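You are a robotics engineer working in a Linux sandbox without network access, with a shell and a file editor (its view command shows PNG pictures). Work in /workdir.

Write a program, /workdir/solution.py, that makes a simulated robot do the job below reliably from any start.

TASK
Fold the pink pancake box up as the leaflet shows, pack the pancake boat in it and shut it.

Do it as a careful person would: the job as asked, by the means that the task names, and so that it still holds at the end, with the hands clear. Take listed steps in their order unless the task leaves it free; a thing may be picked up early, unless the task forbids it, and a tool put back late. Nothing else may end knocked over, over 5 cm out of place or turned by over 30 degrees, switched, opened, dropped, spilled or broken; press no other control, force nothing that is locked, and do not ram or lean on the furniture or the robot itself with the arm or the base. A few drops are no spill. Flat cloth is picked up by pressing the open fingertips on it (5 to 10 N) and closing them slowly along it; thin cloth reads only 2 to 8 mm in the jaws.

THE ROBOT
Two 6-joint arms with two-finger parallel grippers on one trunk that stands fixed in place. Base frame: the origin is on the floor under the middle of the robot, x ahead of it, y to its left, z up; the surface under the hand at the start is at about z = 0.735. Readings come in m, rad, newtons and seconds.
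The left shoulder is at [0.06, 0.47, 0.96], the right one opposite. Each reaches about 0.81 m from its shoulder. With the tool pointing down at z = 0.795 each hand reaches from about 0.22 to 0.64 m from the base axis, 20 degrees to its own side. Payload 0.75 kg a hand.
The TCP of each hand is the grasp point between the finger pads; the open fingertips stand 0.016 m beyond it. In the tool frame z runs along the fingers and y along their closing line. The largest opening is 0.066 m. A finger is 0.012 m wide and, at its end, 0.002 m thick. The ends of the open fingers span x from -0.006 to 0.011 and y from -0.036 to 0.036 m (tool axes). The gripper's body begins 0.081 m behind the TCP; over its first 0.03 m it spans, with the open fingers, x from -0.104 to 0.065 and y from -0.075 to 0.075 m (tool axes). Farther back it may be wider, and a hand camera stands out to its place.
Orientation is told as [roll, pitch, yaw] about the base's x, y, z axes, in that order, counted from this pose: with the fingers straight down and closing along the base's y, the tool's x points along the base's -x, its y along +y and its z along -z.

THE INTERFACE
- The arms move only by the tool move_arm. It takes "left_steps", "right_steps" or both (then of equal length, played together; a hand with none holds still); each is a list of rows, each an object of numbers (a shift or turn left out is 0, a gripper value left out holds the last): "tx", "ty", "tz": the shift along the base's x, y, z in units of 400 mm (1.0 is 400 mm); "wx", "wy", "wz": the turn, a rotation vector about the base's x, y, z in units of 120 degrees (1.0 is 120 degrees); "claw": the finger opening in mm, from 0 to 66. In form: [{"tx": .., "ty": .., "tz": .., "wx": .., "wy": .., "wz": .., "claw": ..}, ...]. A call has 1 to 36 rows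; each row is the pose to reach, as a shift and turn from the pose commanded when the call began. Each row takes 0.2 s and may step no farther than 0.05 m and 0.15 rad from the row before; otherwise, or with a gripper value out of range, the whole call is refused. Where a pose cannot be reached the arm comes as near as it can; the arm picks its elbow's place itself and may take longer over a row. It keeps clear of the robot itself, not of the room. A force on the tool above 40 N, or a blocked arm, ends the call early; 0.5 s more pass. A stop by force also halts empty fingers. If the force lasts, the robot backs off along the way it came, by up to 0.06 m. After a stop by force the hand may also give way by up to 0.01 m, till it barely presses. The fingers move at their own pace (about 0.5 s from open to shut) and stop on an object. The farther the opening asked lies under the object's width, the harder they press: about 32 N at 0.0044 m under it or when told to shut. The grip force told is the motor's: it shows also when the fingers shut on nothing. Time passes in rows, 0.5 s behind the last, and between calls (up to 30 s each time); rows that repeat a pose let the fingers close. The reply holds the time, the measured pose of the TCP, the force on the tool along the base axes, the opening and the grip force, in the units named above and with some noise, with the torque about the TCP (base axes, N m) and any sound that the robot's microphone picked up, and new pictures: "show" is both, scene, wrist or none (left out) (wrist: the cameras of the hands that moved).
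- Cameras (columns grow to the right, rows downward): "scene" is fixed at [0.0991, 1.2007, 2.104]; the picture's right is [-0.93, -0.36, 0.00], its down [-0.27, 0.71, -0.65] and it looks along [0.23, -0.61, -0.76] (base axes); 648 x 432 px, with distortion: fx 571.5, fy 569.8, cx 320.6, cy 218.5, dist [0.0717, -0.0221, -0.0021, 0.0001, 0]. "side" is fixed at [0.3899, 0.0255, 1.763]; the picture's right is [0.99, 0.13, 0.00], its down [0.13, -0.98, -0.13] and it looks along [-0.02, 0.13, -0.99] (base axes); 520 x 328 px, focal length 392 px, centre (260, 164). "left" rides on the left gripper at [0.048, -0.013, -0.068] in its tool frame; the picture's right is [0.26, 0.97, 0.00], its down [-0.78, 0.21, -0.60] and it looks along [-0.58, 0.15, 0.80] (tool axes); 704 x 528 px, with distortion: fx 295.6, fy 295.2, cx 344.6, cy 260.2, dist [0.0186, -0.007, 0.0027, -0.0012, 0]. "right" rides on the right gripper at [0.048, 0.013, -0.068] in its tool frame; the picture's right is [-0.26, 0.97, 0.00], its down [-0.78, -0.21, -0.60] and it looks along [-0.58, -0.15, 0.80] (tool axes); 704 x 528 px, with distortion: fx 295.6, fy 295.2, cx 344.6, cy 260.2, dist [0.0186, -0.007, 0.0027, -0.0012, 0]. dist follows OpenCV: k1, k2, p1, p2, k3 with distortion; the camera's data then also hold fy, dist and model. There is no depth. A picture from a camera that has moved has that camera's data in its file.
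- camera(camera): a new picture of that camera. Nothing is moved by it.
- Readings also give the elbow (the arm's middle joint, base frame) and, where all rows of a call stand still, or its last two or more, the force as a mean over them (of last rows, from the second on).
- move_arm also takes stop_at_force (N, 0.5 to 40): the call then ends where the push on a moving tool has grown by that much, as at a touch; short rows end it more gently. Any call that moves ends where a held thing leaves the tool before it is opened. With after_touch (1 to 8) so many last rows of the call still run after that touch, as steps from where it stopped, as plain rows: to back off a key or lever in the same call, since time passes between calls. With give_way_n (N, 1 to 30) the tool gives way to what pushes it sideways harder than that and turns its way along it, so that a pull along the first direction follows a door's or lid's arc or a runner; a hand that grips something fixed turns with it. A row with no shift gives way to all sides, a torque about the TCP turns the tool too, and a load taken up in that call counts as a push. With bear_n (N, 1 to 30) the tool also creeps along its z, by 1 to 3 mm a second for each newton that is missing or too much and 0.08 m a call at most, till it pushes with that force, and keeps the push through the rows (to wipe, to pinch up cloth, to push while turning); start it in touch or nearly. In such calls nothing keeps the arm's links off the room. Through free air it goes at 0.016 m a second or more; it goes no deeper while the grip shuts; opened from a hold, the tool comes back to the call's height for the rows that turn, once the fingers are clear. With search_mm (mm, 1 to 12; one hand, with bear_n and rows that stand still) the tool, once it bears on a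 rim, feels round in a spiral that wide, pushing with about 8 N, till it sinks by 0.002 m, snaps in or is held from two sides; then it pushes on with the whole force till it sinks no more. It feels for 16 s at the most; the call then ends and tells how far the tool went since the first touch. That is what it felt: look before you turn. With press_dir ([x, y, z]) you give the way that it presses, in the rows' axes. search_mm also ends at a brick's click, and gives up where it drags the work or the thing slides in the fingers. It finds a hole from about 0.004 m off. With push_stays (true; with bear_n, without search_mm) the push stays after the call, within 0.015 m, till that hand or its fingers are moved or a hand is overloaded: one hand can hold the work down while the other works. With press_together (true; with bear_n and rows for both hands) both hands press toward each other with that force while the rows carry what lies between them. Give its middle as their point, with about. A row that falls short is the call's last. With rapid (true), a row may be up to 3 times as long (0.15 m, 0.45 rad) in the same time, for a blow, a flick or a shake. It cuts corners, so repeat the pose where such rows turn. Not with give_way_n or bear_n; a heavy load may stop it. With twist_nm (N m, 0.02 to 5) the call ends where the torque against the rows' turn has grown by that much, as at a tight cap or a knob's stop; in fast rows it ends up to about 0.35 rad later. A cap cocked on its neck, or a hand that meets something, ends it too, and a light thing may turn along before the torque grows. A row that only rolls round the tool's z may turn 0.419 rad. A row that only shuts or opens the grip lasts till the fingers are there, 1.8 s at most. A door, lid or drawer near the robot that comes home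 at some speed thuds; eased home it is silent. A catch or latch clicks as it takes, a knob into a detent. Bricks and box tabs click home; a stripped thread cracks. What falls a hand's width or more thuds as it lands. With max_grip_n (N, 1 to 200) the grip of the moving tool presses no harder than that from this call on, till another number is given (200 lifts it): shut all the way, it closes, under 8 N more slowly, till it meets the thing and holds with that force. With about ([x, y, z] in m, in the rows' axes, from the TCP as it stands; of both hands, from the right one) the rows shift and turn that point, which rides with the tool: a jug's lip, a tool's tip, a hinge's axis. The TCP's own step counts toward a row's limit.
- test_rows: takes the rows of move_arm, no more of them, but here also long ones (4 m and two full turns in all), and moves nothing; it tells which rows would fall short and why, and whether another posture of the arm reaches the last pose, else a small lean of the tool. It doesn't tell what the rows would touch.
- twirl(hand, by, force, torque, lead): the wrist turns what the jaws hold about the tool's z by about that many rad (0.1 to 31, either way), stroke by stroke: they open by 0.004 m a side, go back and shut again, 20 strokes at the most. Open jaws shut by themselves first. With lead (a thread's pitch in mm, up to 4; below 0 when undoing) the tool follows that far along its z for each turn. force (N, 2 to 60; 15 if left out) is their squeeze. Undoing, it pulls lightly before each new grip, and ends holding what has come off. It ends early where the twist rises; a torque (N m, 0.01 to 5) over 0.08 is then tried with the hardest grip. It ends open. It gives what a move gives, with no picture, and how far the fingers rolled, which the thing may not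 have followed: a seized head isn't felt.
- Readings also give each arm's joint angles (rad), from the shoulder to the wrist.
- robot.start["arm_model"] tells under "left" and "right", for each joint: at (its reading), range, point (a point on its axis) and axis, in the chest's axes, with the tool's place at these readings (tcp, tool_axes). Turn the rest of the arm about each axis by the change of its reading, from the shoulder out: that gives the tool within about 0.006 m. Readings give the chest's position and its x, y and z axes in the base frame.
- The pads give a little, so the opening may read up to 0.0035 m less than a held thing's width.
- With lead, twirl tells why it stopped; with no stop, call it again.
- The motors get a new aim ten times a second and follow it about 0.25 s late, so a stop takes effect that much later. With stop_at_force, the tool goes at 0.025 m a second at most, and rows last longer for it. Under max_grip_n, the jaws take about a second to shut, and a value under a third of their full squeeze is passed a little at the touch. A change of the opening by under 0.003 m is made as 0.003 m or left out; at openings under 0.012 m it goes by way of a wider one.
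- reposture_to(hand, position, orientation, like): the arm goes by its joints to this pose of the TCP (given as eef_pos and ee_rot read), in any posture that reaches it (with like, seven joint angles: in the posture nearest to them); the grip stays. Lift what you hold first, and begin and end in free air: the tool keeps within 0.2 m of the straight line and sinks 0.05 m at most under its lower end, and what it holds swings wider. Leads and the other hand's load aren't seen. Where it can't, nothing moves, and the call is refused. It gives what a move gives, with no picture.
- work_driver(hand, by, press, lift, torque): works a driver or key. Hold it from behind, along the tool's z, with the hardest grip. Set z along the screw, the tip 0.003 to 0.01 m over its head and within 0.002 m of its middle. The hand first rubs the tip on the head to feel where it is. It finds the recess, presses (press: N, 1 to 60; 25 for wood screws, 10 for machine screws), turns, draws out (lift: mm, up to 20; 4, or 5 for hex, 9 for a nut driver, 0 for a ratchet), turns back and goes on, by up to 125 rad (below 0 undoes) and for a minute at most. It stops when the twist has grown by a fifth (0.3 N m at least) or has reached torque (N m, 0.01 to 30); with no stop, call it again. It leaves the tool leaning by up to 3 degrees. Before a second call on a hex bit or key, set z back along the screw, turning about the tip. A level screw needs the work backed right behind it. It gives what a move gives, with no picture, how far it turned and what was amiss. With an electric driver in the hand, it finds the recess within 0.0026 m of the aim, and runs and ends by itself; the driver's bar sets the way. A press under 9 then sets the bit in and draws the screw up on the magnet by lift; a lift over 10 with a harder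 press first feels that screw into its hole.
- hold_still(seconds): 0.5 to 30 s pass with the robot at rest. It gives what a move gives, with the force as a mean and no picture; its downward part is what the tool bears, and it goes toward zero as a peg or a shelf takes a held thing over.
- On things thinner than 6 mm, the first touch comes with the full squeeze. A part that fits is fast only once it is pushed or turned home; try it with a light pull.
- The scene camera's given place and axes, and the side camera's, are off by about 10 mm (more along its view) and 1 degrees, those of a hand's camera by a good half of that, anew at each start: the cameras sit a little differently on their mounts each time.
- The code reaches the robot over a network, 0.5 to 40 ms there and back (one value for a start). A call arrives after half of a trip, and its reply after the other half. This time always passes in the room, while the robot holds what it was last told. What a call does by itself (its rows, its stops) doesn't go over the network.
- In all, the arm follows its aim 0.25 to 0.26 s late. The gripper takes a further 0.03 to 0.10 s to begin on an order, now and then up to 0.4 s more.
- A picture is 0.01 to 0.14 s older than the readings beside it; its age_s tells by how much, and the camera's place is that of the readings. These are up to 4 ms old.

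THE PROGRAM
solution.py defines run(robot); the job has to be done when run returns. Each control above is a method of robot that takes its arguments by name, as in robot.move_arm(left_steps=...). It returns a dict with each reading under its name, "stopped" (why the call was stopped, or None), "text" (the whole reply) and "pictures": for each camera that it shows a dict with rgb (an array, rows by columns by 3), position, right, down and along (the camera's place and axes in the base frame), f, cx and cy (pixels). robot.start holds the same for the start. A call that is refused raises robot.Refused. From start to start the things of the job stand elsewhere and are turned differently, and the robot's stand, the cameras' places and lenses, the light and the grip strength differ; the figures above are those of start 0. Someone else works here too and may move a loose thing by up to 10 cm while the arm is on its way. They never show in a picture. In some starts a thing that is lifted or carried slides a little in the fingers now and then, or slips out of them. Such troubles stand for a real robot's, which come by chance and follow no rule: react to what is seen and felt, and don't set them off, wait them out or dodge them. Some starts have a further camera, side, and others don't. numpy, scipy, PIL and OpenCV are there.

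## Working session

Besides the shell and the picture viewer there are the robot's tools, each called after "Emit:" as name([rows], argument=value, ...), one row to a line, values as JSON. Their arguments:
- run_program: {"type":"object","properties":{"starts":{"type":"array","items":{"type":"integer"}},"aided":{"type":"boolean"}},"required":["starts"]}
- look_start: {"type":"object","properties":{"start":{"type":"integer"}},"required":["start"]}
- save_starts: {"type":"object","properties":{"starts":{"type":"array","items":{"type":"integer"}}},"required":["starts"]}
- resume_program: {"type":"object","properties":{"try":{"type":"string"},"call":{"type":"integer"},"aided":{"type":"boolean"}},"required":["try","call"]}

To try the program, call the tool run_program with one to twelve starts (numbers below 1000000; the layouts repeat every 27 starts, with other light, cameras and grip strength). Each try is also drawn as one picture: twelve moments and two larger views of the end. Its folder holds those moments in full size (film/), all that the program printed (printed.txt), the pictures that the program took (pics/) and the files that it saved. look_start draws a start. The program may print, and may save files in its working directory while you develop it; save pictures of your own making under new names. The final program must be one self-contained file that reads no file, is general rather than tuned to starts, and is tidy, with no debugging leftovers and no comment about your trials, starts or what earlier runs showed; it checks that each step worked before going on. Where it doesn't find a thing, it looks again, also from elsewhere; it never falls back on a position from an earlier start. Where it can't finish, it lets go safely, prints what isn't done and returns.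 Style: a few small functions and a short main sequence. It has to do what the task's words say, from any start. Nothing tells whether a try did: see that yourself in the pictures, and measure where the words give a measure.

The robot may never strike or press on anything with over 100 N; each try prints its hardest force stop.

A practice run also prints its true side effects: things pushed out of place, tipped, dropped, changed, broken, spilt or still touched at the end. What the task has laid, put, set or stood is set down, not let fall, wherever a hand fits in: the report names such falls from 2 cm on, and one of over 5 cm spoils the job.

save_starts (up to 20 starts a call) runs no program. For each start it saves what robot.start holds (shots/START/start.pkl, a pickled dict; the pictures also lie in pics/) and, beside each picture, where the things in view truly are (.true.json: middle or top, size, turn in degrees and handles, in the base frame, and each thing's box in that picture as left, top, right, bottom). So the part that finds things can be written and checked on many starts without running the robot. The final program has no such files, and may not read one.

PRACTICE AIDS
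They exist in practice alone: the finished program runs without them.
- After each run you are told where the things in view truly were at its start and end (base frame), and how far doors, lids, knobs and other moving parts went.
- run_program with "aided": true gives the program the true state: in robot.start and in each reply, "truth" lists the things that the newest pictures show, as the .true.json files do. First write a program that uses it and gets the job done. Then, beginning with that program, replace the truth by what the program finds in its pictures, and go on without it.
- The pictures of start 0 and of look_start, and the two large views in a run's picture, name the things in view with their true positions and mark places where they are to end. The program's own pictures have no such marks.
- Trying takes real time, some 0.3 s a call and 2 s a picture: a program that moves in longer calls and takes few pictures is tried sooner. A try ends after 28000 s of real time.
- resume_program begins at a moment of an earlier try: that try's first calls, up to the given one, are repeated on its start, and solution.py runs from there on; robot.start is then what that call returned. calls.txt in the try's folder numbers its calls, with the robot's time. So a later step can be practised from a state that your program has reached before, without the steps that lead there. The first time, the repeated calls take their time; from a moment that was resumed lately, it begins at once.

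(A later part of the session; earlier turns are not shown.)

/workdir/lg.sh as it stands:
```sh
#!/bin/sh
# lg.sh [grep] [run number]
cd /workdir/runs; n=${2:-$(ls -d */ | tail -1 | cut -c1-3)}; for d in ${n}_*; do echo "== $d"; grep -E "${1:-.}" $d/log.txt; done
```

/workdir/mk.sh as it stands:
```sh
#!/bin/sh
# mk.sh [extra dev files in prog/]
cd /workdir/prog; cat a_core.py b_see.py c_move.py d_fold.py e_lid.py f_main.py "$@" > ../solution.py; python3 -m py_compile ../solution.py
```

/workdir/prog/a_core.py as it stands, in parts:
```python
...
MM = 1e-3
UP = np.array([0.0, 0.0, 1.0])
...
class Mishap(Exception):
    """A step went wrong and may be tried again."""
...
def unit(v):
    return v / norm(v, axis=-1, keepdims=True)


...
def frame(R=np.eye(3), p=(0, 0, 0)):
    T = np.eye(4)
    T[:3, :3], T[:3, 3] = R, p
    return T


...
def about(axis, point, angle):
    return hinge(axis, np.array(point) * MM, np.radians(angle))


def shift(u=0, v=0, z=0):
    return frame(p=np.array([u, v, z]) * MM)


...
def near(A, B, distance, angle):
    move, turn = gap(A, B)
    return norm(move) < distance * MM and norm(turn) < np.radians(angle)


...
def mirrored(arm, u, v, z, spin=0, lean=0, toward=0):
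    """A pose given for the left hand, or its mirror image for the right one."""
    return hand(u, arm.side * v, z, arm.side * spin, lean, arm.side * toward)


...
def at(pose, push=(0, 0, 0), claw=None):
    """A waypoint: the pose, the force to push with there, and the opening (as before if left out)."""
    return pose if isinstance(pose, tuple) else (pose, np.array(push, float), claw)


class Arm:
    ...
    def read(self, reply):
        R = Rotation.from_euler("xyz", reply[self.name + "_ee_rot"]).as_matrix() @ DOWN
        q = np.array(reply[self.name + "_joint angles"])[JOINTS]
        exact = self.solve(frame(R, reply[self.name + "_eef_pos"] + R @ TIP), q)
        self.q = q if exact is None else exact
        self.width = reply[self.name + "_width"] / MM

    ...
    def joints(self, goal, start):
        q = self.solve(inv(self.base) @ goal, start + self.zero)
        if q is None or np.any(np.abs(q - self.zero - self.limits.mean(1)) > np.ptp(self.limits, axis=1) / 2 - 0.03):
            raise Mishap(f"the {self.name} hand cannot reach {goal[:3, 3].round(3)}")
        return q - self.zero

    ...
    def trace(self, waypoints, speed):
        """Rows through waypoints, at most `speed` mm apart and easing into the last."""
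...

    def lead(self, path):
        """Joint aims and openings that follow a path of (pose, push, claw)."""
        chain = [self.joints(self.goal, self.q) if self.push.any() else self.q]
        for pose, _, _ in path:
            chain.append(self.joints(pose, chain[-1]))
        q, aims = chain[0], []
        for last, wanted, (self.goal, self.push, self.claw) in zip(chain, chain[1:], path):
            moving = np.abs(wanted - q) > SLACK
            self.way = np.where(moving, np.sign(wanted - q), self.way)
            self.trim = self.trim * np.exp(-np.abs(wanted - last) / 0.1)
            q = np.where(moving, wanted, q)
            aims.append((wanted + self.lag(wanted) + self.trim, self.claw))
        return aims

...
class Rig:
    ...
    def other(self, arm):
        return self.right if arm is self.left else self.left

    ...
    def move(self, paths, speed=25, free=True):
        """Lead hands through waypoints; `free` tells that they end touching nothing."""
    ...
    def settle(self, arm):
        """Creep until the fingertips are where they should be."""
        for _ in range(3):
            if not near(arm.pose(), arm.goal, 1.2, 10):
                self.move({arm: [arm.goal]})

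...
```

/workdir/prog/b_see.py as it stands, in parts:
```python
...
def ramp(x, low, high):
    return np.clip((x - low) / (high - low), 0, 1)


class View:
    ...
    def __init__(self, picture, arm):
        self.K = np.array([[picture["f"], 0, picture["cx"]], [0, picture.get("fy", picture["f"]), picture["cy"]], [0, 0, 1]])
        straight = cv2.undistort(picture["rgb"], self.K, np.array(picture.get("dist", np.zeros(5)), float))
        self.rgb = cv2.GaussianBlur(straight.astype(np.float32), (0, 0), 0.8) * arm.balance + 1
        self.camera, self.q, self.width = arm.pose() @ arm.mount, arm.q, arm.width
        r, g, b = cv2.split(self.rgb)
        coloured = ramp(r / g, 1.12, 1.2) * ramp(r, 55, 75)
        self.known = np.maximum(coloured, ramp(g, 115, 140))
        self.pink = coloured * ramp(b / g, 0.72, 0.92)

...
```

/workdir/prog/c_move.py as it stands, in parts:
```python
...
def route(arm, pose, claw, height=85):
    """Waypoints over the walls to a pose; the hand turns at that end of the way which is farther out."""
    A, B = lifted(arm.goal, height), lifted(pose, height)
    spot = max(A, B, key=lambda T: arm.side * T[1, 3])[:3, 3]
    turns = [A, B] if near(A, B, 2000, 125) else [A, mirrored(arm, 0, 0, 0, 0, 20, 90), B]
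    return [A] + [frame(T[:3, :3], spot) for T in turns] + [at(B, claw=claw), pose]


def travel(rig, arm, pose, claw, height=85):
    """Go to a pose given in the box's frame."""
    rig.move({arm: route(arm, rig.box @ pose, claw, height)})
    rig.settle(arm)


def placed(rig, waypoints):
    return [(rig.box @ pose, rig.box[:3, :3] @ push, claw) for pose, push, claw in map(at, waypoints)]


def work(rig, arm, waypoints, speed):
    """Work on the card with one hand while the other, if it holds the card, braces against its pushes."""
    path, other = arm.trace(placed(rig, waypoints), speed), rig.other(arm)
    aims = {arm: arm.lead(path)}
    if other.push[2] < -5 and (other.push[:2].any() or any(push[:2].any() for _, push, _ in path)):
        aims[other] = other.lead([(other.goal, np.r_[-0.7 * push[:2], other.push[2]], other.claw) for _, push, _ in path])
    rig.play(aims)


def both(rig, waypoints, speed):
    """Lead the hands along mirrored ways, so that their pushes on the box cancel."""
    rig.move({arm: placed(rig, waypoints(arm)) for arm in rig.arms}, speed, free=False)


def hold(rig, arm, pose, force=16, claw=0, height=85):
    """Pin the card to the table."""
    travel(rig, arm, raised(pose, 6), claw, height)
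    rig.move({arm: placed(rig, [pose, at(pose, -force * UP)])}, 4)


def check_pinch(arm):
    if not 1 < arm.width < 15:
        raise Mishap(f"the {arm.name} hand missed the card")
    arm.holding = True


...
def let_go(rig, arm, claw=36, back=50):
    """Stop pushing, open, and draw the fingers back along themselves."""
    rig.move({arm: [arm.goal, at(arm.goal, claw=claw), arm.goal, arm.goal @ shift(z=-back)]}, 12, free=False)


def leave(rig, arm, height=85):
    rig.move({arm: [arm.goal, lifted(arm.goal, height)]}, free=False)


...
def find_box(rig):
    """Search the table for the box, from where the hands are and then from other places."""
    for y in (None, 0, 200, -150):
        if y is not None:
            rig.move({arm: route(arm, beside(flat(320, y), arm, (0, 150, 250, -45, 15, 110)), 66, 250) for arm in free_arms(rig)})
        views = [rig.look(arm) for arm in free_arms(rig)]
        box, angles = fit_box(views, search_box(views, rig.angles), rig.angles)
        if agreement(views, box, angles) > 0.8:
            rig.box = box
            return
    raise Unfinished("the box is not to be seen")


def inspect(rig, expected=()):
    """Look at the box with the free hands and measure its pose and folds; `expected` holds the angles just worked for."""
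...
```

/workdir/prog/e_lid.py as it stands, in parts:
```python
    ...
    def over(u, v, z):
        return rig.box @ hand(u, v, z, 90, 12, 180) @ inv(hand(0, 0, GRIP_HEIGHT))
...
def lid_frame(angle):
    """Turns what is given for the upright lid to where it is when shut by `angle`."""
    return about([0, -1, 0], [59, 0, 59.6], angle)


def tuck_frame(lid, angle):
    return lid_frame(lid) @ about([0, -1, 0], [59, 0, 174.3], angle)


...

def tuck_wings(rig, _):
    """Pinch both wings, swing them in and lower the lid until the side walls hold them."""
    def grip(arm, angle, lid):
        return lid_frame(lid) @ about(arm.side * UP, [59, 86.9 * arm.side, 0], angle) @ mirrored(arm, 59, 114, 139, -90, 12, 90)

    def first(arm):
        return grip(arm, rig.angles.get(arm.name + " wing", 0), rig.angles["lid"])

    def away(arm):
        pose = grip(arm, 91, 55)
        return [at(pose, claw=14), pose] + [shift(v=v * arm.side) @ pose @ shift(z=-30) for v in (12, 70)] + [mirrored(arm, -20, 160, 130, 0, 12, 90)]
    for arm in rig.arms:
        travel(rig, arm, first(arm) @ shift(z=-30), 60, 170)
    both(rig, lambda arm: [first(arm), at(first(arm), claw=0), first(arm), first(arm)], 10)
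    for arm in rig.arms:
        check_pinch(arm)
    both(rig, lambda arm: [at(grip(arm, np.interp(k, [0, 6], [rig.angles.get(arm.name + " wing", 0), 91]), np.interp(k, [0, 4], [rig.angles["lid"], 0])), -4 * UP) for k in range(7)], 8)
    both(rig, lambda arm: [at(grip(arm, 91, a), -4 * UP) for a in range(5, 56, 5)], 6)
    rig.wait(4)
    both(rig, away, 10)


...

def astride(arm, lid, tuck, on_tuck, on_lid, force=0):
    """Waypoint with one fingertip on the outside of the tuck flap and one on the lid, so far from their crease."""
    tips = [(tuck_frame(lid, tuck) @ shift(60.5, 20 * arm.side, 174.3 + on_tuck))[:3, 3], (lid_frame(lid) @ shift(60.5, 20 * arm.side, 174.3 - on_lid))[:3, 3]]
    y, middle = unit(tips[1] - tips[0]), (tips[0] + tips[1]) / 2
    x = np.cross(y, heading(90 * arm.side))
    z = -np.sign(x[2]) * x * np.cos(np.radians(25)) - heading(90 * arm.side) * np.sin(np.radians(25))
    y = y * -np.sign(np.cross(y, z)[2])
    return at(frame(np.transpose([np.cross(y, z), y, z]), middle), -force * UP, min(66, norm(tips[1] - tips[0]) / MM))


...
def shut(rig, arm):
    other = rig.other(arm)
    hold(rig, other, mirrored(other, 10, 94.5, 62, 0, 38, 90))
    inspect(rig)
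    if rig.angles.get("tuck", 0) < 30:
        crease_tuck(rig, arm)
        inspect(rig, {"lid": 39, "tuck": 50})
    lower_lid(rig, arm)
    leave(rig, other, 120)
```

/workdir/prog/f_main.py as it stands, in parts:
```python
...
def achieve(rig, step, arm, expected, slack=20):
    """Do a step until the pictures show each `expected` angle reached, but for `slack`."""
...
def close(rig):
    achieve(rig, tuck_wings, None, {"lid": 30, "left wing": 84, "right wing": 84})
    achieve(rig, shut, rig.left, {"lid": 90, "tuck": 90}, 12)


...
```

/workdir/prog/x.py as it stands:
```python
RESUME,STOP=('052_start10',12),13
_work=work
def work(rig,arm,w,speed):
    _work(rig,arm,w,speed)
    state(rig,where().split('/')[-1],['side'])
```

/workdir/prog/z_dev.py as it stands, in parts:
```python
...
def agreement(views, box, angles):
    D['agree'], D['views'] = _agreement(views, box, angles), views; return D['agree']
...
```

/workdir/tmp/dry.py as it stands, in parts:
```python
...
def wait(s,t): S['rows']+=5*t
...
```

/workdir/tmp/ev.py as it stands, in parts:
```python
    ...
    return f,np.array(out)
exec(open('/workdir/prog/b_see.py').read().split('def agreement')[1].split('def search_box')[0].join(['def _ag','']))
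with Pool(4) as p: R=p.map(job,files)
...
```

```bash
cd /workdir; python3 - <<'EOF'
s=open('prog/b_see.py').read()
s=s.replace("ramp(b / g, 0.72, 0.92)","ramp(b / g, 0.72, 0.84)")
open('prog/b_see.py','w').write(s)
s=open('prog/c_move.py').read()
s=s.replace("agreement(views, box, angles) > 0.8","agreement(views, box, angles) > 0.75")
open('prog/c_move.py','w').write(s)
s=open('prog/e_lid.py').read()
a=s.index("def tuck_wings"); b=s.index("def astride")
s=s[:a]+'''def on_wing(arm, angle, lid):
    return lid_frame(lid) @ about(arm.side * UP, [59, 86.9 * arm.side, 0], angle) @ mirrored(arm, 59, 114, 139, -90, 12, 90)


def swing_wings(rig):
    """Pinch both wings, swing them in and lower the lid until they stand between the side walls."""
    def swung(arm, share):
        angle = np.interp(share, [0, 1], [rig.angles.get(arm.name + " wing", 0), 91])
        return on_wing(arm, angle, np.interp(share, [0, 0.7], [rig.angles["lid"], max(0, rig.angles["lid"])]))
    for arm in rig.arms:
        travel(rig, arm, swung(arm, 0) @ shift(z=-30), 60, 170)
    both(rig, lambda arm: [swung(arm, 0)] + [at(swung(arm, 0), claw=0)] * 3, 10)
    for arm in rig.arms:
        check_pinch(arm)
    both(rig, lambda arm: [at(swung(arm, k), -4 * UP) for k in np.linspace(0, 1, 7)], 8)
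    both(rig, lambda arm: [at(on_wing(arm, 91, a), -4 * UP) for a in np.linspace(max(0, rig.angles["lid"]), 55, 12)], 6)


def tuck_wings(rig, arm):
    """Fold the wings in; then press the lid right down, so that it no longer springs up far enough to let them out."""
    def release(arm):
        pose = on_wing(arm, 91, 55)
        away = [shift(v=v * arm.side) @ pose @ shift(z=-30) for v in (12, 70)]
        rig.move({arm: placed(rig, [at(pose, claw=14), pose, *away, mirrored(arm, -20, 160, 130, 0, 12, 90)])}, 12)

    def on_lid(angle):
        return mirrored(arm, *(lid_frame(angle) @ shift(61.5, 0, 145))[:3, 3] / MM + (0, 20, 0), -30, 20, 90)
    swing_wings(rig)
    release(arm)
    travel(rig, arm, on_lid(46), 0, 150)
    work(rig, arm, [at(on_lid(56), -2 * UP)], 3)
    release(rig.other(arm))
    work(rig, arm, [at(on_lid(a), -4 * UP) for a in (64, 72, 80, 88)], 4)
    rig.wait(8)
    work(rig, arm, [on_lid(a) for a in range(80, 35, -8)], 6)


def crease_tuck(rig, arm):
    """Pinch the tuck flap from the side and bend it over."""
    def grip(angle):
        return tuck_frame(rig.angles["lid"], angle) @ mirrored(arm, 59, 70, 200, 90, 90, 90)
    tuck = rig.angles.get("tuck", 0)
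    rig.move({arm: placed(rig, [mirrored(arm, -40, 180, 150, 20, 10, 90), at(grip(tuck) @ shift(z=-45), claw=50)])})
    rig.settle(arm)
    work(rig, arm, [grip(tuck)], 10)
    rig.grip(arm, 0)
    check_pinch(arm)
    work(rig, arm, [grip(a) for a in np.linspace(tuck, 88, 7)], 8)
    rig.wait(6)
    work(rig, arm, [grip(70), grip(52)], 8)
    let_go(rig, arm, 16, 45)
    rig.move({arm: placed(rig, [mirrored(arm, -30, 160, 190, -20, 30, 90)])})


'''+s[b:]
s=s.replace('inspect(rig, {"lid": 39, "tuck": 50})','inspect(rig, {"lid": rig.angles["lid"], "tuck": 50})')
open('prog/e_lid.py','w').write(s)
s=open('prog/f_main.py').read()
s=s.replace('achieve(rig, tuck_wings, None, {"lid": 30, "left wing": 84, "right wing": 84})','achieve(rig, tuck_wings, rig.right, {"lid": 50, "left wing": 86, "right wing": 86}, 15)')
open('prog/f_main.py','w').write(s)
EOF
python3 tmp/dry.py 10 | tr ';' '\n' | tail -14
sed -i 's/^STEPS = .lay_out/STEPS = '"'"'swing_wings lay_out/' prog/z_dev.py; ./mk.sh z_dev.py x.py
```

```text
 fold_side/hold_back l box 3 knuckle@[-38  90  58]
 lift_side/prise l box 3 knuckle@[-38  90  58]
 fold_side/lift_side l box 3 knuckle@[-38  90  58]
 fold_side/roll_side r box -5 knuckle@[ -29 -199   66]
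 fold_side/roll_side r q5 13 
 roll_side/grip r box 5 knuckle@[-57 -94  57]
 roll_side/let_go r box 5 knuckle@[-57 -94  57]
 fold_side/let_go l box 3 knuckle@[-38  90  58]
 fold_side/roll_side l box -5 knuckle@[-29 199  66]
 fold_side/roll_side l q5 13 
 fill/set_lid_back l box -17 knuckle@[ 60  35 226]
 shut/lower_lid l box -17 knuckle@[-80  47 125]
 shut/lower_lid l q5 15 
 lower_lid/leave l box -15 knuckle@[-80  35 125]
```

```bash
cd /workdir; python3 - <<'EOF'
s=open('prog/e_lid.py').read()
s=s.replace('''        angle = np.interp(share, [0, 1], [rig.angles.get(arm.name + " wing", 0), 91])
        return on_wing(arm, angle, np.interp(share, [0, 0.7], [rig.angles["lid"], max(0, rig.angles["lid"])]))
''','''        angle = np.interp(share, [0.3, 1], [rig.angles.get(arm.name + " wing", 0), 91])
        return on_wing(arm, angle, np.interp(share, [0, 0.3], [rig.angles["lid"], 0]))
''')
s=s.replace("for k in np.linspace(0, 1, 7)], 8)","for k in np.linspace(0, 1, 11)], 8)")
s=s.replace('np.linspace(max(0, rig.angles["lid"]), 55, 12)','range(5, 56, 5)')
open('prog/e_lid.py','w').write(s)
EOF
./mk.sh z_dev.py x.py
```

```text
(no output)
```

Emit:
resume_program(try="052_start10", call=366, aided=true)

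```text
start 10: the program ran to its end; ended at 872 s after 47 calls; force stops 0; side effects: none; picture: runs/054_start10/film.png
truly, at the start (base frame, m): pink pancake box middle [0.305, 0.002, 0.736], turned -92.0 degrees; pancake boat middle [0.484, -0.24, 0.753], turned 55.0 degrees; pink pancake box inside top [0.309, 0.001, 0.738], turned -92.0 degrees; pink pancake box left outer wall middle [0.309, 0.129, 0.736], turned to -0.0 degrees (shut 90.0, open 0.0); pink pancake box left back ear middle [0.395, 0.12, 0.736], turned to 0.0 degrees (shut 90.0, open 0.0); pink pancake box left wall top middle [0.31, 0.161, 0.736], turned to 0.0 degrees (shut 90.0, open 0.0); pink pancake box left inner wall middle [0.311, 0.193, 0.736], turned to 0.0 degrees (shut 90.0, open 0.0); pink pancake box right inner wall middle [0.3, -0.19, 0.736], turned to 0.0 degrees (shut 90.0, open 0.0); pink pancake box back wall middle [0.393, -0.001, 0.736], turned to -0.0 degrees (shut 90.0, open 0.0); pink pancake box left front ear middle [0.222, 0.125, 0.736], turned to -0.0 degrees (shut 90.0, open 0.0); pink pancake box right wall top middle [0.301, -0.158, 0.736], turned to 0.0 degrees (shut 90.0, open 0.0); pink pancake box left lid wing middle [0.484, 0.105, 0.736], turned to 0.0 degrees (shut 90.0, open 0.0); pink pancake box right outer wall middle [0.302, -0.126, 0.736], turned to -0.0 degrees (shut 90.0, open 0.0); pink pancake box front wall middle [0.218, 0.004, 0.736], turned to 0.0 degrees (shut 90.0, open 0.0); pink pancake box right back ear middle [0.389, -0.122, 0.736], turned to 0.0 degrees (shut 90.0, open 0.0); pink pancake box lid middle [0.48, -0.003, 0.736], turned to -0.0 degrees (shut 90.0, open 0.0)
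truly, at the end (base frame, m): pink pancake box middle [0.363, -0.002, 0.736], turned -90.0 degrees; pancake boat middle [0.376, -0.006, 0.756], turned 89.0 degrees; pink pancake box inside top [0.367, -0.002, 0.738], turned -90.0 degrees; pink pancake box left wall top middle [0.362, 0.093, 0.794], turned to 90.7 degrees (shut 90.0, open 0.0); pink pancake box right wall top middle [0.363, -0.097, 0.795], turned to 81.5 degrees (shut 90.0, open 0.0); pink pancake box left lid wing middle [0.358, 0.085, 0.788], turned to 88.5 degrees (shut 90.0, open 0.0); pink pancake box right lid wing middle [0.359, -0.09, 0.788], turned to 88.5 degrees (shut 90.0, open 0.0); pink pancake box left outer wall middle [0.362, 0.096, 0.766], turned to 89.5 degrees (shut 90.0, open 0.0); pink pancake box right outer wall middle [0.363, -0.101, 0.766], turned to 89.6 degrees (shut 90.0, open 0.0); pink pancake box left inner wall middle [0.362, 0.089, 0.766], turned to 88.6 degrees (shut 90.0, open 0.0); pink pancake box right inner wall middle [0.363, -0.094, 0.767], turned to 97.7 degrees (shut 90.0, open 0.0); pink pancake box tuck flap middle [0.284, -0.002, 0.828], turned to 1.5 degrees (shut 90.0, open 0.0); pink pancake box lid middle [0.365, -0.002, 0.809], turned to 74.5 degrees (shut 90.0, open 0.0); pink pancake box front wall middle [0.303, -0.002, 0.765], turned to 89.5 degrees (shut 90.0, open 0.0); pink pancake box back wall middle [0.421, -0.002, 0.766], turned to 91.3 degrees (shut 90.0, open 0.0); beater whisk middle [0.585, -0.461, 0.819], turned -90.0 degrees
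truly, parts that move: pink pancake box left outer wall turns from 90 (shut) to 0 (open) degrees: -0 at the start, -0 to 89.5 on the way, 89.5 at the end; pink pancake box left back ear turns from 90 (shut) to 0 (open) degrees: 0 at the start, 0 to 89.5 on the way, 89.5 at the end; pink pancake box left wall top turns from 90 (shut) to 0 (open) degrees: 0 at the start, 0 to 90.7 on the way, 90.7 at the end; pink pancake box left inner wall turns from 90 (shut) to 0 (open) degrees: 0 at the start, 0 to 88.6 on the way, 88.6 at the end; pink pancake box right inner wall turns from 90 (shut) to 0 (open) degrees: 0 at the start, 0 to 97.7 on the way, 97.7 at the end; pink pancake box back wall turns from 90 (shut) to 0 (open) degrees: -0 at the start, -0 to 91.3 on the way, 91.3 at the end; pink pancake box left front ear turns from 90 (shut) to 0 (open) degrees: -0 at the start, -0 to 89.6 on the way, 89.5 at the end; pink pancake box right wall top turns from 90 (shut) to 0 (open) degrees: 0 at the start, 0 to 81.5 on the way, 81.5 at the end
Letting go: left hand out of reach, approached as far as the arm can
Letting go: left hand out of reach, approached as far as the arm can
```

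```bash
cd /workdir; ./lg.sh
```

```text
== 054_start10
#366 0s STEP 12 tuck_wings
#384 811s tuck_wings:1100 moved -1,-2,-0.9 t0 LG=90 lid=56 LR=91 LfE=90 LI=89 LW=90 RG=88 LbE=90 RR=82 f=90 RI=98 b=91 |l [-25 85 80] e[-3 -1 -3] F[0 0 6] w1.8 |r [-10 -21 109] e[0 -1 -1] F[5 5 -2] w0.0
#387 819s tuck_wings:1102 moved -5,1,-0.4 t0 lid=88 RfE=90 RW=90 RbE=90 |l [-18 159 131] e[2 -1 1] F[-4 3 0] w13.8 |r [-27 -22 63] e[0 -2 -2] F[1 0 9] w0.0
#390 831s tuck_wings:1104 moved -5,1,-0.4 t0 lid=71 LG=88 |l [-17 158 132] e[3 -2 2] F[-2 3 0] w13.8 |r [6 -19 127] e[0 1 1] F[-6 -6 0] w0.0
#393 836s see[achieve] 0.95 box 360,-3,-0.1 err 0.3,0.2,0.0 lid=71(71) LG=86(88) RG=86(88) RR=90(82)
#394 845s REACH achieve:1179/tuck_wings:1097/swing_wings:1080 left hand out of reach, approached as far as the arm can row 26 (row 26: the arm would meet the robot's body; short by 0.006 m and 0.0 rad)
#396 846s RECOVER left hand out of reach, approached as far as the arm can
#398 849s REACH achieve:1182/recover:1333/recover:1170 left hand out of reach, approached as far as the arm can row 5 (row 5: the arm would meet the robot's body; short by 0.011 m and 0.0 rad)
#405 860s REACH achieve:1184 left hand out of reach, approached as far as the arm can row 17 (row 17: the arm can't take that pose from this posture; short by 0.002 m and 0.087 rad)
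#407 862s FAILED left hand out of reach, approached as far as the arm can
#407 862s RECOVER left hand out of reach, approached as far as the arm can
```

```bash
cd /workdir; python3 - <<'EOF'
s=open('prog/a_core.py').read()
s=s.replace('''    def lead(self, path):
''','''    def follows(self, waypoints):
        """Whether the joints can follow the waypoints without the wrist going straight."""
        chain = [self.q]
        try:
            for pose, _, _ in self.trace(waypoints, 25):
                chain.append(self.joints(pose, chain[-1]))
        except Mishap:
            return False
        return min(q[4] for q in chain) > min(0.17, self.q[4] - 0.03)

    def lead(self, path):
''')
open('prog/a_core.py','w').write(s)
s=open('prog/c_move.py').read()
s=s.replace('''    turns = [A, B] if near(A, B, 2000, 125) else [A, mirrored(arm, 0, 0, 0, 0, 20, 90), B]
    return [A] + [frame(T[:3, :3], spot) for T in turns] + [at(B, claw=claw), pose]
''','''    for via in [[]] * int(near(A, B, 2000, 125)) + [[mirrored(arm, 0, 0, 0, 0, lean, toward)] for lean, toward in ((20, 90), (5, 90), (20, 30))]:
        way = [A] + [frame(T[:3, :3], spot) for T in (A, *via, B)] + [at(B, claw=claw), pose]
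        if arm.follows(way):
            return way
    raise Mishap(f"the {arm.name} hand finds no way to {pose[:3, 3].round(3)}")
''')
open('prog/c_move.py','w').write(s)
s=open('prog/e_lid.py').read()
s=s.replace("for a in (64, 72, 80, 88)], 4)\n    rig.wait(8)\n    work(rig, arm, [on_lid(a) for a in range(80, 35, -8)], 6)","for a in (62, 68, 74)], 4)\n    rig.wait(6)\n    work(rig, arm, [on_lid(a) for a in range(68, 35, -8)], 6)")
s=s.replace("then press the lid right down, so that","then press the lid further down, so that")
s=s.replace('''    def grip(angle):
        return tuck_frame(rig.angles["lid"], angle) @ mirrored(arm, 59, 70, 200, 90, 90, 90)
    tuck = rig.angles.get("tuck", 0)
''','''    def grip(angle, lid=50):
        return tuck_frame(lid, angle) @ mirrored(arm, 59, 70, 200, 90, 90, 90)
    tuck = rig.angles.get("tuck", 0)
    first = grip(tuck, rig.angles["lid"])
''')
s=s.replace("at(grip(tuck) @ shift(z=-45), claw=50)","at(first @ shift(z=-45), claw=50)").replace("work(rig, arm, [grip(tuck)], 10)","work(rig, arm, [first], 10)")
s=s.replace('inspect(rig, {"lid": rig.angles["lid"], "tuck": 50})','inspect(rig, {"lid": 50, "tuck": 50})')
open('prog/e_lid.py','w').write(s)
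s=open('prog/f_main.py').read()
s=s.replace('{"lid": 50, "left wing": 86, "right wing": 86}, 15)','{"lid": 56, "left wing": 86, "right wing": 86}, 16)')
open('prog/f_main.py','w').write(s)
EOF
time python3 tmp/dry.py 10 | tr ';' '\n' | tail -7;  ./mk.sh z_dev.py x.py
```

```text
 fold_side/let_go l box 3 knuckle@[-38  90  58]
 fold_side/roll_side l box -5 knuckle@[-29 199  66]
 fold_side/roll_side l q5 13 
 fill/set_lid_back l box -17 knuckle@[ 60  35 226]
 shut/lower_lid l box -17 knuckle@[-80  47 125]
 shut/lower_lid l q5 15 
 lower_lid/leave l box -15 knuckle@[-80  35 125]
real	0m15.052s
user	0m14.751s
sys	0m0.188s
```

Emit:
resume_program(try="052_start10", call=366, aided=true)

```text
start 10: the program ran to its end; ended at 1038 s after 117 calls; force stops 0; side effects: none; picture: runs/055_start10/film.png
truly, at the start (base frame, m): pink pancake box middle [0.305, 0.002, 0.736], turned -92.0 degrees; pancake boat middle [0.484, -0.24, 0.753], turned 55.0 degrees; pink pancake box inside top [0.309, 0.001, 0.738], turned -92.0 degrees; pink pancake box left outer wall middle [0.309, 0.129, 0.736], turned to -0.0 degrees (shut 90.0, open 0.0); pink pancake box left back ear middle [0.395, 0.12, 0.736], turned to 0.0 degrees (shut 90.0, open 0.0); pink pancake box left wall top middle [0.31, 0.161, 0.736], turned to 0.0 degrees (shut 90.0, open 0.0); pink pancake box left inner wall middle [0.311, 0.193, 0.736], turned to 0.0 degrees (shut 90.0, open 0.0); pink pancake box right inner wall middle [0.3, -0.19, 0.736], turned to 0.0 degrees (shut 90.0, open 0.0); pink pancake box back wall middle [0.393, -0.001, 0.736], turned to -0.0 degrees (shut 90.0, open 0.0); pink pancake box left front ear middle [0.222, 0.125, 0.736], turned to -0.0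 degrees (shut 90.0, open 0.0); pink pancake box right wall top middle [0.301, -0.158, 0.736], turned to 0.0 degrees (shut 90.0, open 0.0); pink pancake box left lid wing middle [0.484, 0.105, 0.736], turned to 0.0 degrees (shut 90.0, open 0.0); pink pancake box right outer wall middle [0.302, -0.126, 0.736], turned to -0.0 degrees (shut 90.0, open 0.0); pink pancake box front wall middle [0.218, 0.004, 0.736], turned to 0.0 degrees (shut 90.0, open 0.0); pink pancake box right back ear middle [0.389, -0.122, 0.736], turned to 0.0 degrees (shut 90.0, open 0.0); pink pancake box lid middle [0.48, -0.003, 0.736], turned to -0.0 degrees (shut 90.0, open 0.0)
truly, at the end (base frame, m): pink pancake box middle [0.383, -0.003, 0.736], turned -99.0 degrees; pancake boat middle [0.393, -0.008, 0.756], turned 81.0 degrees; pink pancake box inside top [0.387, -0.003, 0.738], turned -99.0 degrees; pink pancake box right wall top middle [0.368, -0.097, 0.795], turned to 83.7 degrees (shut 90.0, open 0.0); pink pancake box left wall top middle [0.398, 0.091, 0.794], turned to 90.6 degrees (shut 90.0, open 0.0); pink pancake box right lid wing middle [0.366, -0.089, 0.783], turned to 87.7 degrees (shut 90.0, open 0.0); pink pancake box left lid wing middle [0.393, 0.084, 0.783], turned to 88.6 degrees (shut 90.0, open 0.0); pink pancake box right outer wall middle [0.367, -0.1, 0.766], turned to 89.6 degrees (shut 90.0, open 0.0); pink pancake box right inner wall middle [0.368, -0.093, 0.767], turned to 96.7 degrees (shut 90.0, open 0.0); pink pancake box left outer wall middle [0.398, 0.095, 0.766], turned to 89.5 degrees (shut 90.0, open 0.0); pink pancake box left inner wall middle [0.397, 0.088, 0.766], turned to 88.7 degrees (shut 90.0, open 0.0); pink pancake box tuck flap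 middle [0.306, 0.01, 0.802], turned to 36.1 degrees (shut 90.0, open 0.0); pink pancake box lid middle [0.384, -0.003, 0.804], turned to 79.8 degrees (shut 90.0, open 0.0); pink pancake box front wall middle [0.325, 0.007, 0.765], turned to 90.9 degrees (shut 90.0, open 0.0); pink pancake box back wall middle [0.441, -0.012, 0.766], turned to 90.7 degrees (shut 90.0, open 0.0); beater whisk middle [0.585, -0.461, 0.819], turned -90.0 degrees
truly, parts that move: pink pancake box left outer wall turns from 90 (shut) to 0 (open) degrees: -0 at the start, -0 to 89.5 on the way, 89.5 at the end; pink pancake box left back ear turns from 90 (shut) to 0 (open) degrees: 0 at the start, 0 to 89.5 on the way, 89.5 at the end; pink pancake box left wall top turns from 90 (shut) to 0 (open) degrees: 0 at the start, 0 to 90.7 on the way, 90.6 at the end; pink pancake box left inner wall turns from 90 (shut) to 0 (open) degrees: 0 at the start, 0 to 88.7 on the way, 88.7 at the end; pink pancake box right inner wall turns from 90 (shut) to 0 (open) degrees: 0 at the start, 0 to 97.7 on the way, 96.7 at the end; pink pancake box back wall turns from 90 (shut) to 0 (open) degrees: -0 at the start, -0 to 91.3 on the way, 90.7 at the end; pink pancake box left front ear turns from 90 (shut) to 0 (open) degrees: -0 at the start, -0 to 89.6 on the way, 89.5 at the end; pink pancake box right wall top turns from 90 (shut) to 0 (open) degrees: 0 at the start, 0 to 83.7 on the way, 83.7 at the end
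Letting go: shut failed three times
```

```bash
cd /workdir; ./lg.sh
```

```text
== 055_start10
#366 0s STEP 12 tuck_wings
#381 809s tuck_wings:1113 moved 1,-2,-1.5 t0 LG=91 lid=57 LR=91 LfE=90 LI=89 LW=90 RG=88 RR=82 LbE=90 f=89 RI=98 b=91 |l [-25 85 81] e[-4 -2 -2] F[-1 -2 6] w2.0 |r [-10 -22 108] e[1 -2 -2] F[7 7 0] w0.0
#384 817s tuck_wings:1115 moved -6,3,-0.4 t0 lid=74 RfE=90 RW=90 RbE=90 LG=88 |l [-18 159 132] e[2 -1 2] F[-3 3 0] w14.0 |r [-23 -22 83] e[0 -2 -2] F[2 3 5] w0.0
#387 826s tuck_wings:1117 moved -7,2,-0.4 t0 lid=62 |l [-17 159 132] e[3 -1 2] F[-3 2 0] w14.0 |r [12 -20 131] e[1 0 0] F[-7 -6 0] w0.0
#390 831s see[achieve] 0.96 box 358,-2,-0.3 err -0.2,0.6,-0.1 lid=61(62) LG=86(88) RG=86(88)
#390 831s STEP 13 shut
#396 844s see[shut] 0.97 box 358,-4,0.0 err 0.2,-1.4,0.2
#402 856s crease_tuck:1128 moved -0,1,-0.2 t0 |l [-65 72 129] e[-1 2 1] F[-2 3 3] w51.0 |r [9 -94 62] e[0 -2 0] F[-2 -1 23] w0.0
#405 862s crease_tuck:1131 moved 1,1,-0.2 t0 tuck=83 lid=52 |l [-49 71 112] e[-3 1 -2] F[-4 3 2] w1.8 |r [9 -95 61] e[0 -2 -1] F[-2 -2 24] w0.0
#408 871s crease_tuck:1133 moved 2,1,-0.2 t1 tuck=49 |l [-54 70 126] e[0 0 -2] F[2 1 -6] w1.8 |r [9 -95 61] e[0 -2 -1] F[0 -1 26] w0.0
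#412 881s see[shut] 0.98 box 360,-4,-0.5 err -0.5,-1.4,-0.4 lid=51(52) tuck=50(48)
#415 889s lower_lid:1157 moved 0,1,0.4 t0 tuck=70 lid=65 |l [-44 22 94] e[-8 2 -7] F[2 -7 0] w53.5 |r [9 -94 61] e[0 -2 -1] F[-1 1 24] w0.0
#417 892s lower_lid:1158 moved 2,1,-1.3 t0 tuck=91 lid=70 |l [-42 17 86] e[-16 -3 -8] F[-5 1 5] w35.0 |r [9 -95 61] e[0 -2 -1] F[1 0 23] w0.0
#419 893s lower_lid:1159 moved 3,1,-1.3 t0 tuck=87 lid=76 |l [-50 12 71] e[-18 -8 -3] F[-8 2 10] w36.2 |r [9 -95 61] e[1 -2 -1] F[0 1 23] w0.0
#421 897s lower_lid:1160 moved 3,1,-1.3 t0 tuck=60 lid=79 |l [-47 19 76] e[-5 -1 -3] F[-5 6 4] w38.0 |r [9 -95 61] e[0 -2 -1] F[-1 -1 24] w0.0
#423 900s lower_lid:1161 moved 3,1,-1.3 t0 tuck=31 lid=87 |l [-54 24 61] e[3 4 3] F[-2 6 26] w60.0 |r [9 -95 61] e[1 -3 -1] F[1 2 23] w0.0
#429 920s see[achieve] 0.96 box 363,-3,-2.0 err -0.0,-0.0,-0.2 lid=71(70) tuck=38(40)
#435 933s see[shut] 0.96 box 362,-4,-2.5 err -1.1,-1.5,-0.6
#441 943s lower_lid:1157 moved 1,2,0.6 t0 tuck=53 lid=73 |l [-42 24 91] e[-5 4 -7] F[2 -5 0] w53.0 |r [12 -95 61] e[0 -2 -1] F[0 -1 23] w0.0
#443 945s lower_lid:1158 moved 6,2,-1.7 t0 tuck=68 lid=82 b=88 |l [-40 19 81] e[-13 -1 -11] F[-6 2 4] w35.5 |r [13 -96 61] e[1 -3 -1] F[-1 0 22] w0.0
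#445 947s lower_lid:1159 moved 6,2,-2.2 t0 lid=85 |l [-47 13 72] e[-16 -7 -1] F[-7 2 12] w34.3 |r [13 -96 61] e[1 -3 -1] F[0 0 22] w0.0
#447 950s lower_lid:1160 moved 6,2,-2.2 t0 tuck=52 |l [-42 22 73] e[0 2 -5] F[-3 6 2] w34.8 |r [13 -96 61] e[1 -3 -1] F[-1 -1 23] w0.0
#449 953s lower_lid:1161 moved 6,2,-2.2 t0 tuck=26 lid=88 b=91 |l [-54 23 61] e[3 3 3] F[-4 6 26] w59.7 |r [13 -96 61] e[1 -3 -1] F[0 1 21] w0.0
#455 974s see[achieve] 0.96 box 369,-2,-4.6 err 0.6,0.7,0.1 lid=71(71) tuck=39(40)
#460 987s see[shut] 0.97 box 368,-3,-5.0 err -0.8,-1.7,-0.8
#463 994s lower_lid:1157 moved 1,2,0.8 t0 tuck=53 lid=74 |l [-41 25 90] e[-4 5 -8] F[3 -6 0] w52.7 |r [12 -92 62] e[0 1 0] F[-3 -2 20] w0.0
#465 997s lower_lid:1158 moved 7,1,-2.6 t0 tuck=61 lid=84 b=88 |l [-38 19 81] e[-11 -1 -11] F[-3 1 3] w34.8 |r [12 -93 62] e[1 0 0] F[-2 -1 19] w0.0
#467 999s lower_lid:1159 moved 11,-0,-4.3 t0 tuck=58 lid=87 |l [-39 17 77] e[-7 -3 3] F[-10 10 19] w33.5 |r [14 -94 62] e[3 -1 0] F[-2 -1 20] w0.0
#469 1002s lower_lid:1160 moved 11,-0,-4.3 t0 tuck=50 |l [-42 23 74] e[0 3 -5] F[-4 6 1] w36.5 |r [14 -94 62] e[3 -1 0] F[-2 0 20] w0.0
#471 1005s lower_lid:1161 moved 11,-0,-4.3 t0 tuck=25 |l [-55 23 61] e[3 3 4] F[-6 10 24] w60.2 |r [14 -94 62] e[3 -1 0] F[-1 -1 19] w0.0
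#477 1026s see[achieve] 0.95 box 380,-4,-9.5 err 0.0,0.6,-0.1 lid=80(80) tuck=34(36)
#477 1026s FAILED shut failed three times
#477 1026s RECOVER shut failed three times
```

```bash
cd /workdir; cp prog/e_lid.py keep/e_lid_astride.py; python3 - <<'EOF'
s=open('prog/e_lid.py').read()
a=s.index("def crease_tuck")
s=s[:a]+'''def crease_tuck(rig, arm):
    """Pinch the tuck flap from the side and bend it over, while the other hand bears down on a side wall."""
    def grip(angle, lid=50):
        return tuck_frame(lid, angle) @ mirrored(arm, 59, 70, 200, 90, 90, 90)
    other, tuck = rig.other(arm), rig.angles.get("tuck", 0)
    hold(rig, other, mirrored(other, 10, 94.5, 62, 0, 38, 90))
    inspect(rig)
    first = grip(tuck, rig.angles["lid"])
    rig.move({arm: placed(rig, [mirrored(arm, -40, 180, 150, 20, 10, 90), at(first @ shift(z=-45), claw=50)])})
    rig.settle(arm)
    work(rig, arm, [first], 10)
    rig.grip(arm, 0)
    check_pinch(arm)
    work(rig, arm, [grip(a) for a in np.linspace(tuck, 100, 8)], 8)
    rig.wait(8)
    work(rig, arm, [grip(80), grip(60)], 8)
    let_go(rig, arm, 16, 45)
    rig.move({arm: placed(rig, [mirrored(arm, -30, 160, 190, -20, 30, 90)])})
    leave(rig, other)


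def tuck_in(rig, arm):
    """Push the tuck flap round with a fingertip, against the other hand behind the box, and lower it inside the front wall."""
    def on_tuck(lid, angle, off=0):
        spot = (tuck_frame(lid, angle) @ shift(63 + off, 0, 212))[:3, 3] / MM
        force = 0 if off else np.interp(angle - rest, [0, 45, 70], [0, 9, 11])
        return at(mirrored(arm, *spot, 0, np.interp(lid + angle, [100, 185], [20, 48]), 170), force * unit((59, 0, 59.6) - spot))
    other, lid, rest = rig.other(arm), rig.angles["lid"], rig.angles["tuck"]
    brace = mirrored(other, 65, 0, 50, -90, 28, 65)
    travel(rig, other, shift(u=10) @ brace, 0, 150)
    travel(rig, arm, on_tuck(lid, rest, 10)[0], 0, 150)
    work(rig, other, [at(brace, [-1, 0, 0])], 4)
    work(rig, arm, [on_tuck(np.interp(a, [rest + 10, 95], [lid, 50]), a) for a in np.linspace(rest, 118, 9)], 3)
    work(rig, arm, [on_tuck(a, 118) for a in (55, 60, 65, 69)], 3)
    work(rig, arm, [on_tuck(70, 105), on_tuck(70, 90, 4), on_tuck(70, 80, 20)], 4)
    work(rig, other, [shift(u=10) @ brace], 5)


def press_lid(rig, arm):
    def touch(angle):
        return mirrored(arm, *(lid_frame(angle) @ shift(61.5, 0, 155))[:3, 3] / MM, -30, 20, 90)
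    lid = rig.angles["lid"]
    travel(rig, arm, touch(lid - 8), 0, 130)
    work(rig, arm, [at(touch(a), -5 * UP) for a in np.linspace(lid, 90, 5)] + [at(touch(90), -12 * UP)], 4)
    rig.wait(10)
    leave(rig, arm, 120)
'''
open('prog/e_lid.py','w').write(s)
s=open('prog/c_move.py').read()
s=s.replace("if other.push[2] < -5 and (","if other.push.any() and (")
open('prog/c_move.py','w').write(s)
s=open('prog/f_main.py').read()
s=s.replace('''    achieve(rig, shut, rig.left, {"lid": 90, "tuck": 90}, 12)
''','''    achieve(rig, crease_tuck, rig.left, {"lid": 50, "tuck": 58}, 14)
    achieve(rig, tuck_in, rig.left, {"lid": 70, "tuck": 98}, 14)
    achieve(rig, press_lid, rig.left, {"lid": 90, "tuck": 90}, 8)
''')
open('prog/f_main.py','w').write(s)
s=open('prog/z_dev.py').read()
s=s.replace("swing_wings lay_out","tuck_in press_lid swing_wings lay_out")
open('prog/z_dev.py','w').write(s)
EOF
python3 tmp/dry.py 10 | tr ';' '\n' | tail -9; sed -i "1s/.*/RESUME,STOP=('055_start10',13),15/" prog/x.py;  ./mk.sh z_dev.py x.py
```

```text
 roll_side/grip r box 5 knuckle@[-57 -94  57]
 roll_side/let_go r box 5 knuckle@[-57 -94  57]
 fold_side/let_go l box 3 knuckle@[-38  90  58]
 fold_side/roll_side l box -5 knuckle@[-29 199  66]
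 fold_side/roll_side l q5 13 
 fill/set_lid_back l box -17 knuckle@[ 60  35 226]
 close/tuck_in l box -7 knuckle@[-78  35 118]
 close/tuck_in l stand 1 
 close/inspect l stand 3 
```

```bash
cd /workdir; sed -i 's/\[100, 185\], \[20, 48\]/[100, 185], [20, 42]/; s/on_tuck(70, 80, 20)/on_tuck(70, 85, 10)/' prog/e_lid.py; python3 tmp/dry.py 10 | tr ';' '\n' | tail -3;  ./mk.sh z_dev.py x.py
```

```text
 fold_side/roll_side l q5 13 
 fill/set_lid_back l box -17 knuckle@[ 60  35 226]
 close/tuck_in l box -10 knuckle@[-78  35 118]
```

Emit:
resume_program(try="055_start10", call=390, aided=true)

```text
start 10: the program ran to its end; ended at 1007 s after 91 calls; force stops 0; side effects: none; picture: runs/056_start10/film.png
truly, at the start (base frame, m): pink pancake box middle [0.305, 0.002, 0.736], turned -92.0 degrees; pancake boat middle [0.484, -0.24, 0.753], turned 55.0 degrees; pink pancake box inside top [0.309, 0.001, 0.738], turned -92.0 degrees; pink pancake box left outer wall middle [0.309, 0.129, 0.736], turned to -0.0 degrees (shut 90.0, open 0.0); pink pancake box left back ear middle [0.395, 0.12, 0.736], turned to 0.0 degrees (shut 90.0, open 0.0); pink pancake box left wall top middle [0.31, 0.161, 0.736], turned to 0.0 degrees (shut 90.0, open 0.0); pink pancake box left inner wall middle [0.311, 0.193, 0.736], turned to 0.0 degrees (shut 90.0, open 0.0); pink pancake box right inner wall middle [0.3, -0.19, 0.736], turned to 0.0 degrees (shut 90.0, open 0.0); pink pancake box back wall middle [0.393, -0.001, 0.736], turned to -0.0 degrees (shut 90.0, open 0.0); pink pancake box left front ear middle [0.222, 0.125, 0.736], turned to -0.0 degrees (shut 90.0, open 0.0); pink pancake box right wall top middle [0.301, -0.158, 0.736],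 turned to 0.0 degrees (shut 90.0, open 0.0); pink pancake box left lid wing middle [0.484, 0.105, 0.736], turned to 0.0 degrees (shut 90.0, open 0.0); pink pancake box right outer wall middle [0.302, -0.126, 0.736], turned to -0.0 degrees (shut 90.0, open 0.0); pink pancake box front wall middle [0.218, 0.004, 0.736], turned to 0.0 degrees (shut 90.0, open 0.0); pink pancake box right back ear middle [0.389, -0.122, 0.736], turned to 0.0 degrees (shut 90.0, open 0.0); pink pancake box lid middle [0.48, -0.003, 0.736], turned to -0.0 degrees (shut 90.0, open 0.0)
truly, at the end (base frame, m): pink pancake box middle [0.352, 0.051, 0.736], turned -114.0 degrees; pancake boat middle [0.363, 0.042, 0.756], turned 65.0 degrees; pink pancake box inside top [0.355, 0.049, 0.738], turned -114.0 degrees; pink pancake box left lid wing middle [0.394, 0.129, 0.829], turned to 85.6 degrees (shut 90.0, open 0.0); pink pancake box right lid wing middle [0.322, -0.033, 0.829], turned to 85.8 degrees (shut 90.0, open 0.0); pink pancake box tuck flap middle [0.323, 0.064, 0.874], turned to 84.7 degrees (shut 90.0, open 0.0); pink pancake box left wall top middle [0.391, 0.138, 0.794], turned to 90.6 degrees (shut 90.0, open 0.0); pink pancake box right wall top middle [0.313, -0.036, 0.795], turned to 81.5 degrees (shut 90.0, open 0.0); pink pancake box left front ear middle [0.36, 0.151, 0.764], turned to 89.5 degrees (shut 90.0, open 0.0); pink pancake box left outer wall middle [0.392, 0.141, 0.766], turned to 89.5 degrees (shut 90.0, open 0.0); pink pancake box left inner wall middle [0.389, 0.134, 0.766], turned to 88.7 degrees (shut 90.0, open 0.0); pink pancake box lid middle [0.374, 0.041, 0.841], turned to 36.2 degrees (shut 90.0, open 0.0); pink pancake box right outer wall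 middle [0.311, -0.039, 0.766], turned to 89.6 degrees (shut 90.0, open 0.0); pink pancake box right inner wall middle [0.314, -0.033, 0.767], turned to 97.7 degrees (shut 90.0, open 0.0); pink pancake box front wall middle [0.298, 0.075, 0.765], turned to 89.5 degrees (shut 90.0, open 0.0); pink pancake box back wall middle [0.405, 0.027, 0.766], turned to 90.2 degrees (shut 90.0, open 0.0)
truly, parts that move: pink pancake box left outer wall turns from 90 (shut) to 0 (open) degrees: -0 at the start, -0 to 89.5 on the way, 89.5 at the end; pink pancake box left back ear turns from 90 (shut) to 0 (open) degrees: 0 at the start, 0 to 89.5 on the way, 89.5 at the end; pink pancake box left wall top turns from 90 (shut) to 0 (open) degrees: 0 at the start, 0 to 90.7 on the way, 90.6 at the end; pink pancake box left inner wall turns from 90 (shut) to 0 (open) degrees: 0 at the start, 0 to 88.7 on the way, 88.7 at the end; pink pancake box right inner wall turns from 90 (shut) to 0 (open) degrees: 0 at the start, 0 to 97.7 on the way, 97.7 at the end; pink pancake box back wall turns from 90 (shut) to 0 (open) degrees: -0 at the start, -0 to 91.3 on the way, 90.2 at the end; pink pancake box left front ear turns from 90 (shut) to 0 (open) degrees: -0 at the start, -0 to 89.6 on the way, 89.5 at the end; pink pancake box right wall top turns from 90 (shut) to 0 (open) degrees: 0 at the start, 0 to 81.5 on the way, 81.5 at the end
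Letting go: tuck in failed three times
```

```bash
cd /workdir; ./lg.sh
```

```text
== 056_start10
#390 0s STEP 13 crease_tuck
#396 842s see[crease_tuck] 0.97 box 358,-4,-0.2 err -0.8,-1.9,-0.1
#402 854s crease_tuck:1130 moved -0,2,0.1 t0 RR=82 RG=88 RW=90 RI=98 RbE=90 LG=88 LR=91 lid=60 LI=89 LW=90 b=91 f=90 |l [-65 71 128] e[-1 1 1] F[-3 4 3] w51.0 |r [9 -94 61] e[0 -2 -1] F[-1 0 22] w0.0
#405 861s crease_tuck:1133 moved 2,2,0.1 t0 tuck=90 lid=54 |l [-48 71 108] e[-6 1 -3] F[-6 4 3] w2.0 |r [9 -94 61] e[0 -2 -1] F[0 -2 25] w0.0
#408 872s crease_tuck:1135 moved 3,2,-0.5 t1 tuck=57 |l [-53 70 122] e[0 0 -2] F[3 1 -6] w1.8 |r [10 -95 61] e[1 -3 -1] F[-1 -2 26] w0.0
#414 886s see[achieve] 0.97 box 361,-2,-0.9 err -0.0,0.9,-0.2 lid=52(52) tuck=52(52)
#414 886s STEP 14 tuck_in
#424 905s tuck_in:1151 moved -1,-1,0.2 t0 tuck=52 |l [-74 -1 135] e[-3 -1 0] F[4 -8 -2] w0.0 |r [62 0 49] e[-3 0 -1] F[12 10 -3] w0.0
#426 909s tuck_in:1152 moved -21,17,-8.0 t10 tuck=143 lid=39 |l [-22 10 97] e[19 10 0] F[-3 -2 4] w0.0 |r [49 9 49] e[-16 9 -1] F[5 1 -2] w0.0
#428 913s tuck_in:1153 moved -20,17,-6.7 t3 tuck=149 LG=86 |l [-17 15 68] e[30 15 5] F[-2 -1 4] w0.0 |r [43 11 50] e[-22 11 0] F[1 -2 -3] w0.0
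#430 915s tuck_in:1154 moved -16,10,-0.4 t0 tuck=85 RG=86 |l [-79 -1 71] e[-1 -1 0] F[1 -1 -4] w0.0 |r [61 0 51] e[-4 0 1] F[4 2 -3] w0.0
#432 917s tuck_in:1155 moved -16,10,-0.4 t0 |l [-79 -2 71] e[-2 -2 1] F[1 -1 -4] w0.0 |r [75 0 49] e[0 0 -1] F[-10 -9 1] w0.0
#435 923s see[achieve] 0.95 box 369,24,-14.2 err 0.4,-0.0,-0.2 lid=36(37) tuck=83(82)
#444 941s tuck_in:1151 moved -2,1,0.2 t0 tuck=82 RfE=90 |l [-50 0 147] e[-2 0 0] F[0 -1 -4] w0.0 |r [62 0 49] e[-3 0 -1] F[10 10 -4] w0.0
#446 946s tuck_in:1152 moved -11,10,-5.8 t2 tuck=133 |l [-34 5 99] e[7 5 2] F[-1 -1 4] w0.0 |r [53 3 51] e[-12 3 1] F[8 4 -2] w0.0
#448 949s tuck_in:1153 moved -14,12,-7.1 t0 tuck=124 lid=36 LfE=90 |l [-35 8 66] e[12 8 4] F[0 0 3] w0.0 |r [47 5 52] e[-18 5 2] F[4 2 -2] w0.0
#450 952s tuck_in:1154 moved -12,10,-5.8 t0 tuck=85 |l [-78 -1 70] e[0 -1 0] F[4 -7 -5] w0.0 |r [61 -1 52] e[-4 -1 2] F[1 1 -1] w0.0
#452 953s tuck_in:1155 moved -12,10,-5.8 t0 |l [-78 -1 70] e[-1 -1 0] F[2 -5 -4] w0.0 |r [76 -2 49] e[1 -2 -1] F[-10 -8 2] w0.0
#455 960s see[achieve] 0.93 box 359,37,-20.1 err -0.1,-0.2,-0.1 lid=35(36) tuck=85(85)
#464 976s tuck_in:1151 moved -1,1,0.1 t0 |l [-50 -2 145] e[-3 -2 -2] F[0 0 2] w0.0 |r [62 1 50] e[-3 1 0] F[10 8 -3] w0.0
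#466 982s tuck_in:1152 moved -9,5,-3.0 t0 tuck=130 |l [-37 4 98] e[4 4 1] F[-2 0 3] w0.0 |r [53 3 52] e[-12 3 2] F[8 6 -3] w0.0
#468 985s tuck_in:1153 moved -13,8,-4.3 t0 tuck=119 |l [-39 7 68] e[9 7 5] F[0 0 2] w0.0 |r [48 4 53] e[-17 4 3] F[4 2 -2] w0.0
#470 988s tuck_in:1154 moved -13,8,-4.3 t0 tuck=85 |l [-79 0 70] e[-1 0 -1] F[2 -3 -5] w0.0 |r [62 1 55] e[-3 1 5] F[6 7 -3] w0.0
#472 989s tuck_in:1155 moved -13,8,-4.3 t0 |l [-79 0 70] e[-2 0 -1] F[1 -2 -4] w0.0 |r [77 0 49] e[2 0 -1] F[-7 -7 2] w0.0
#475 995s see[achieve] 0.93 box 349,49,-24.5 err -0.0,-0.7,-0.1 lid=36(36) tuck=84(85)
#475 995s FAILED tuck in failed three times
#475 995s RECOVER tuck in failed three times
```

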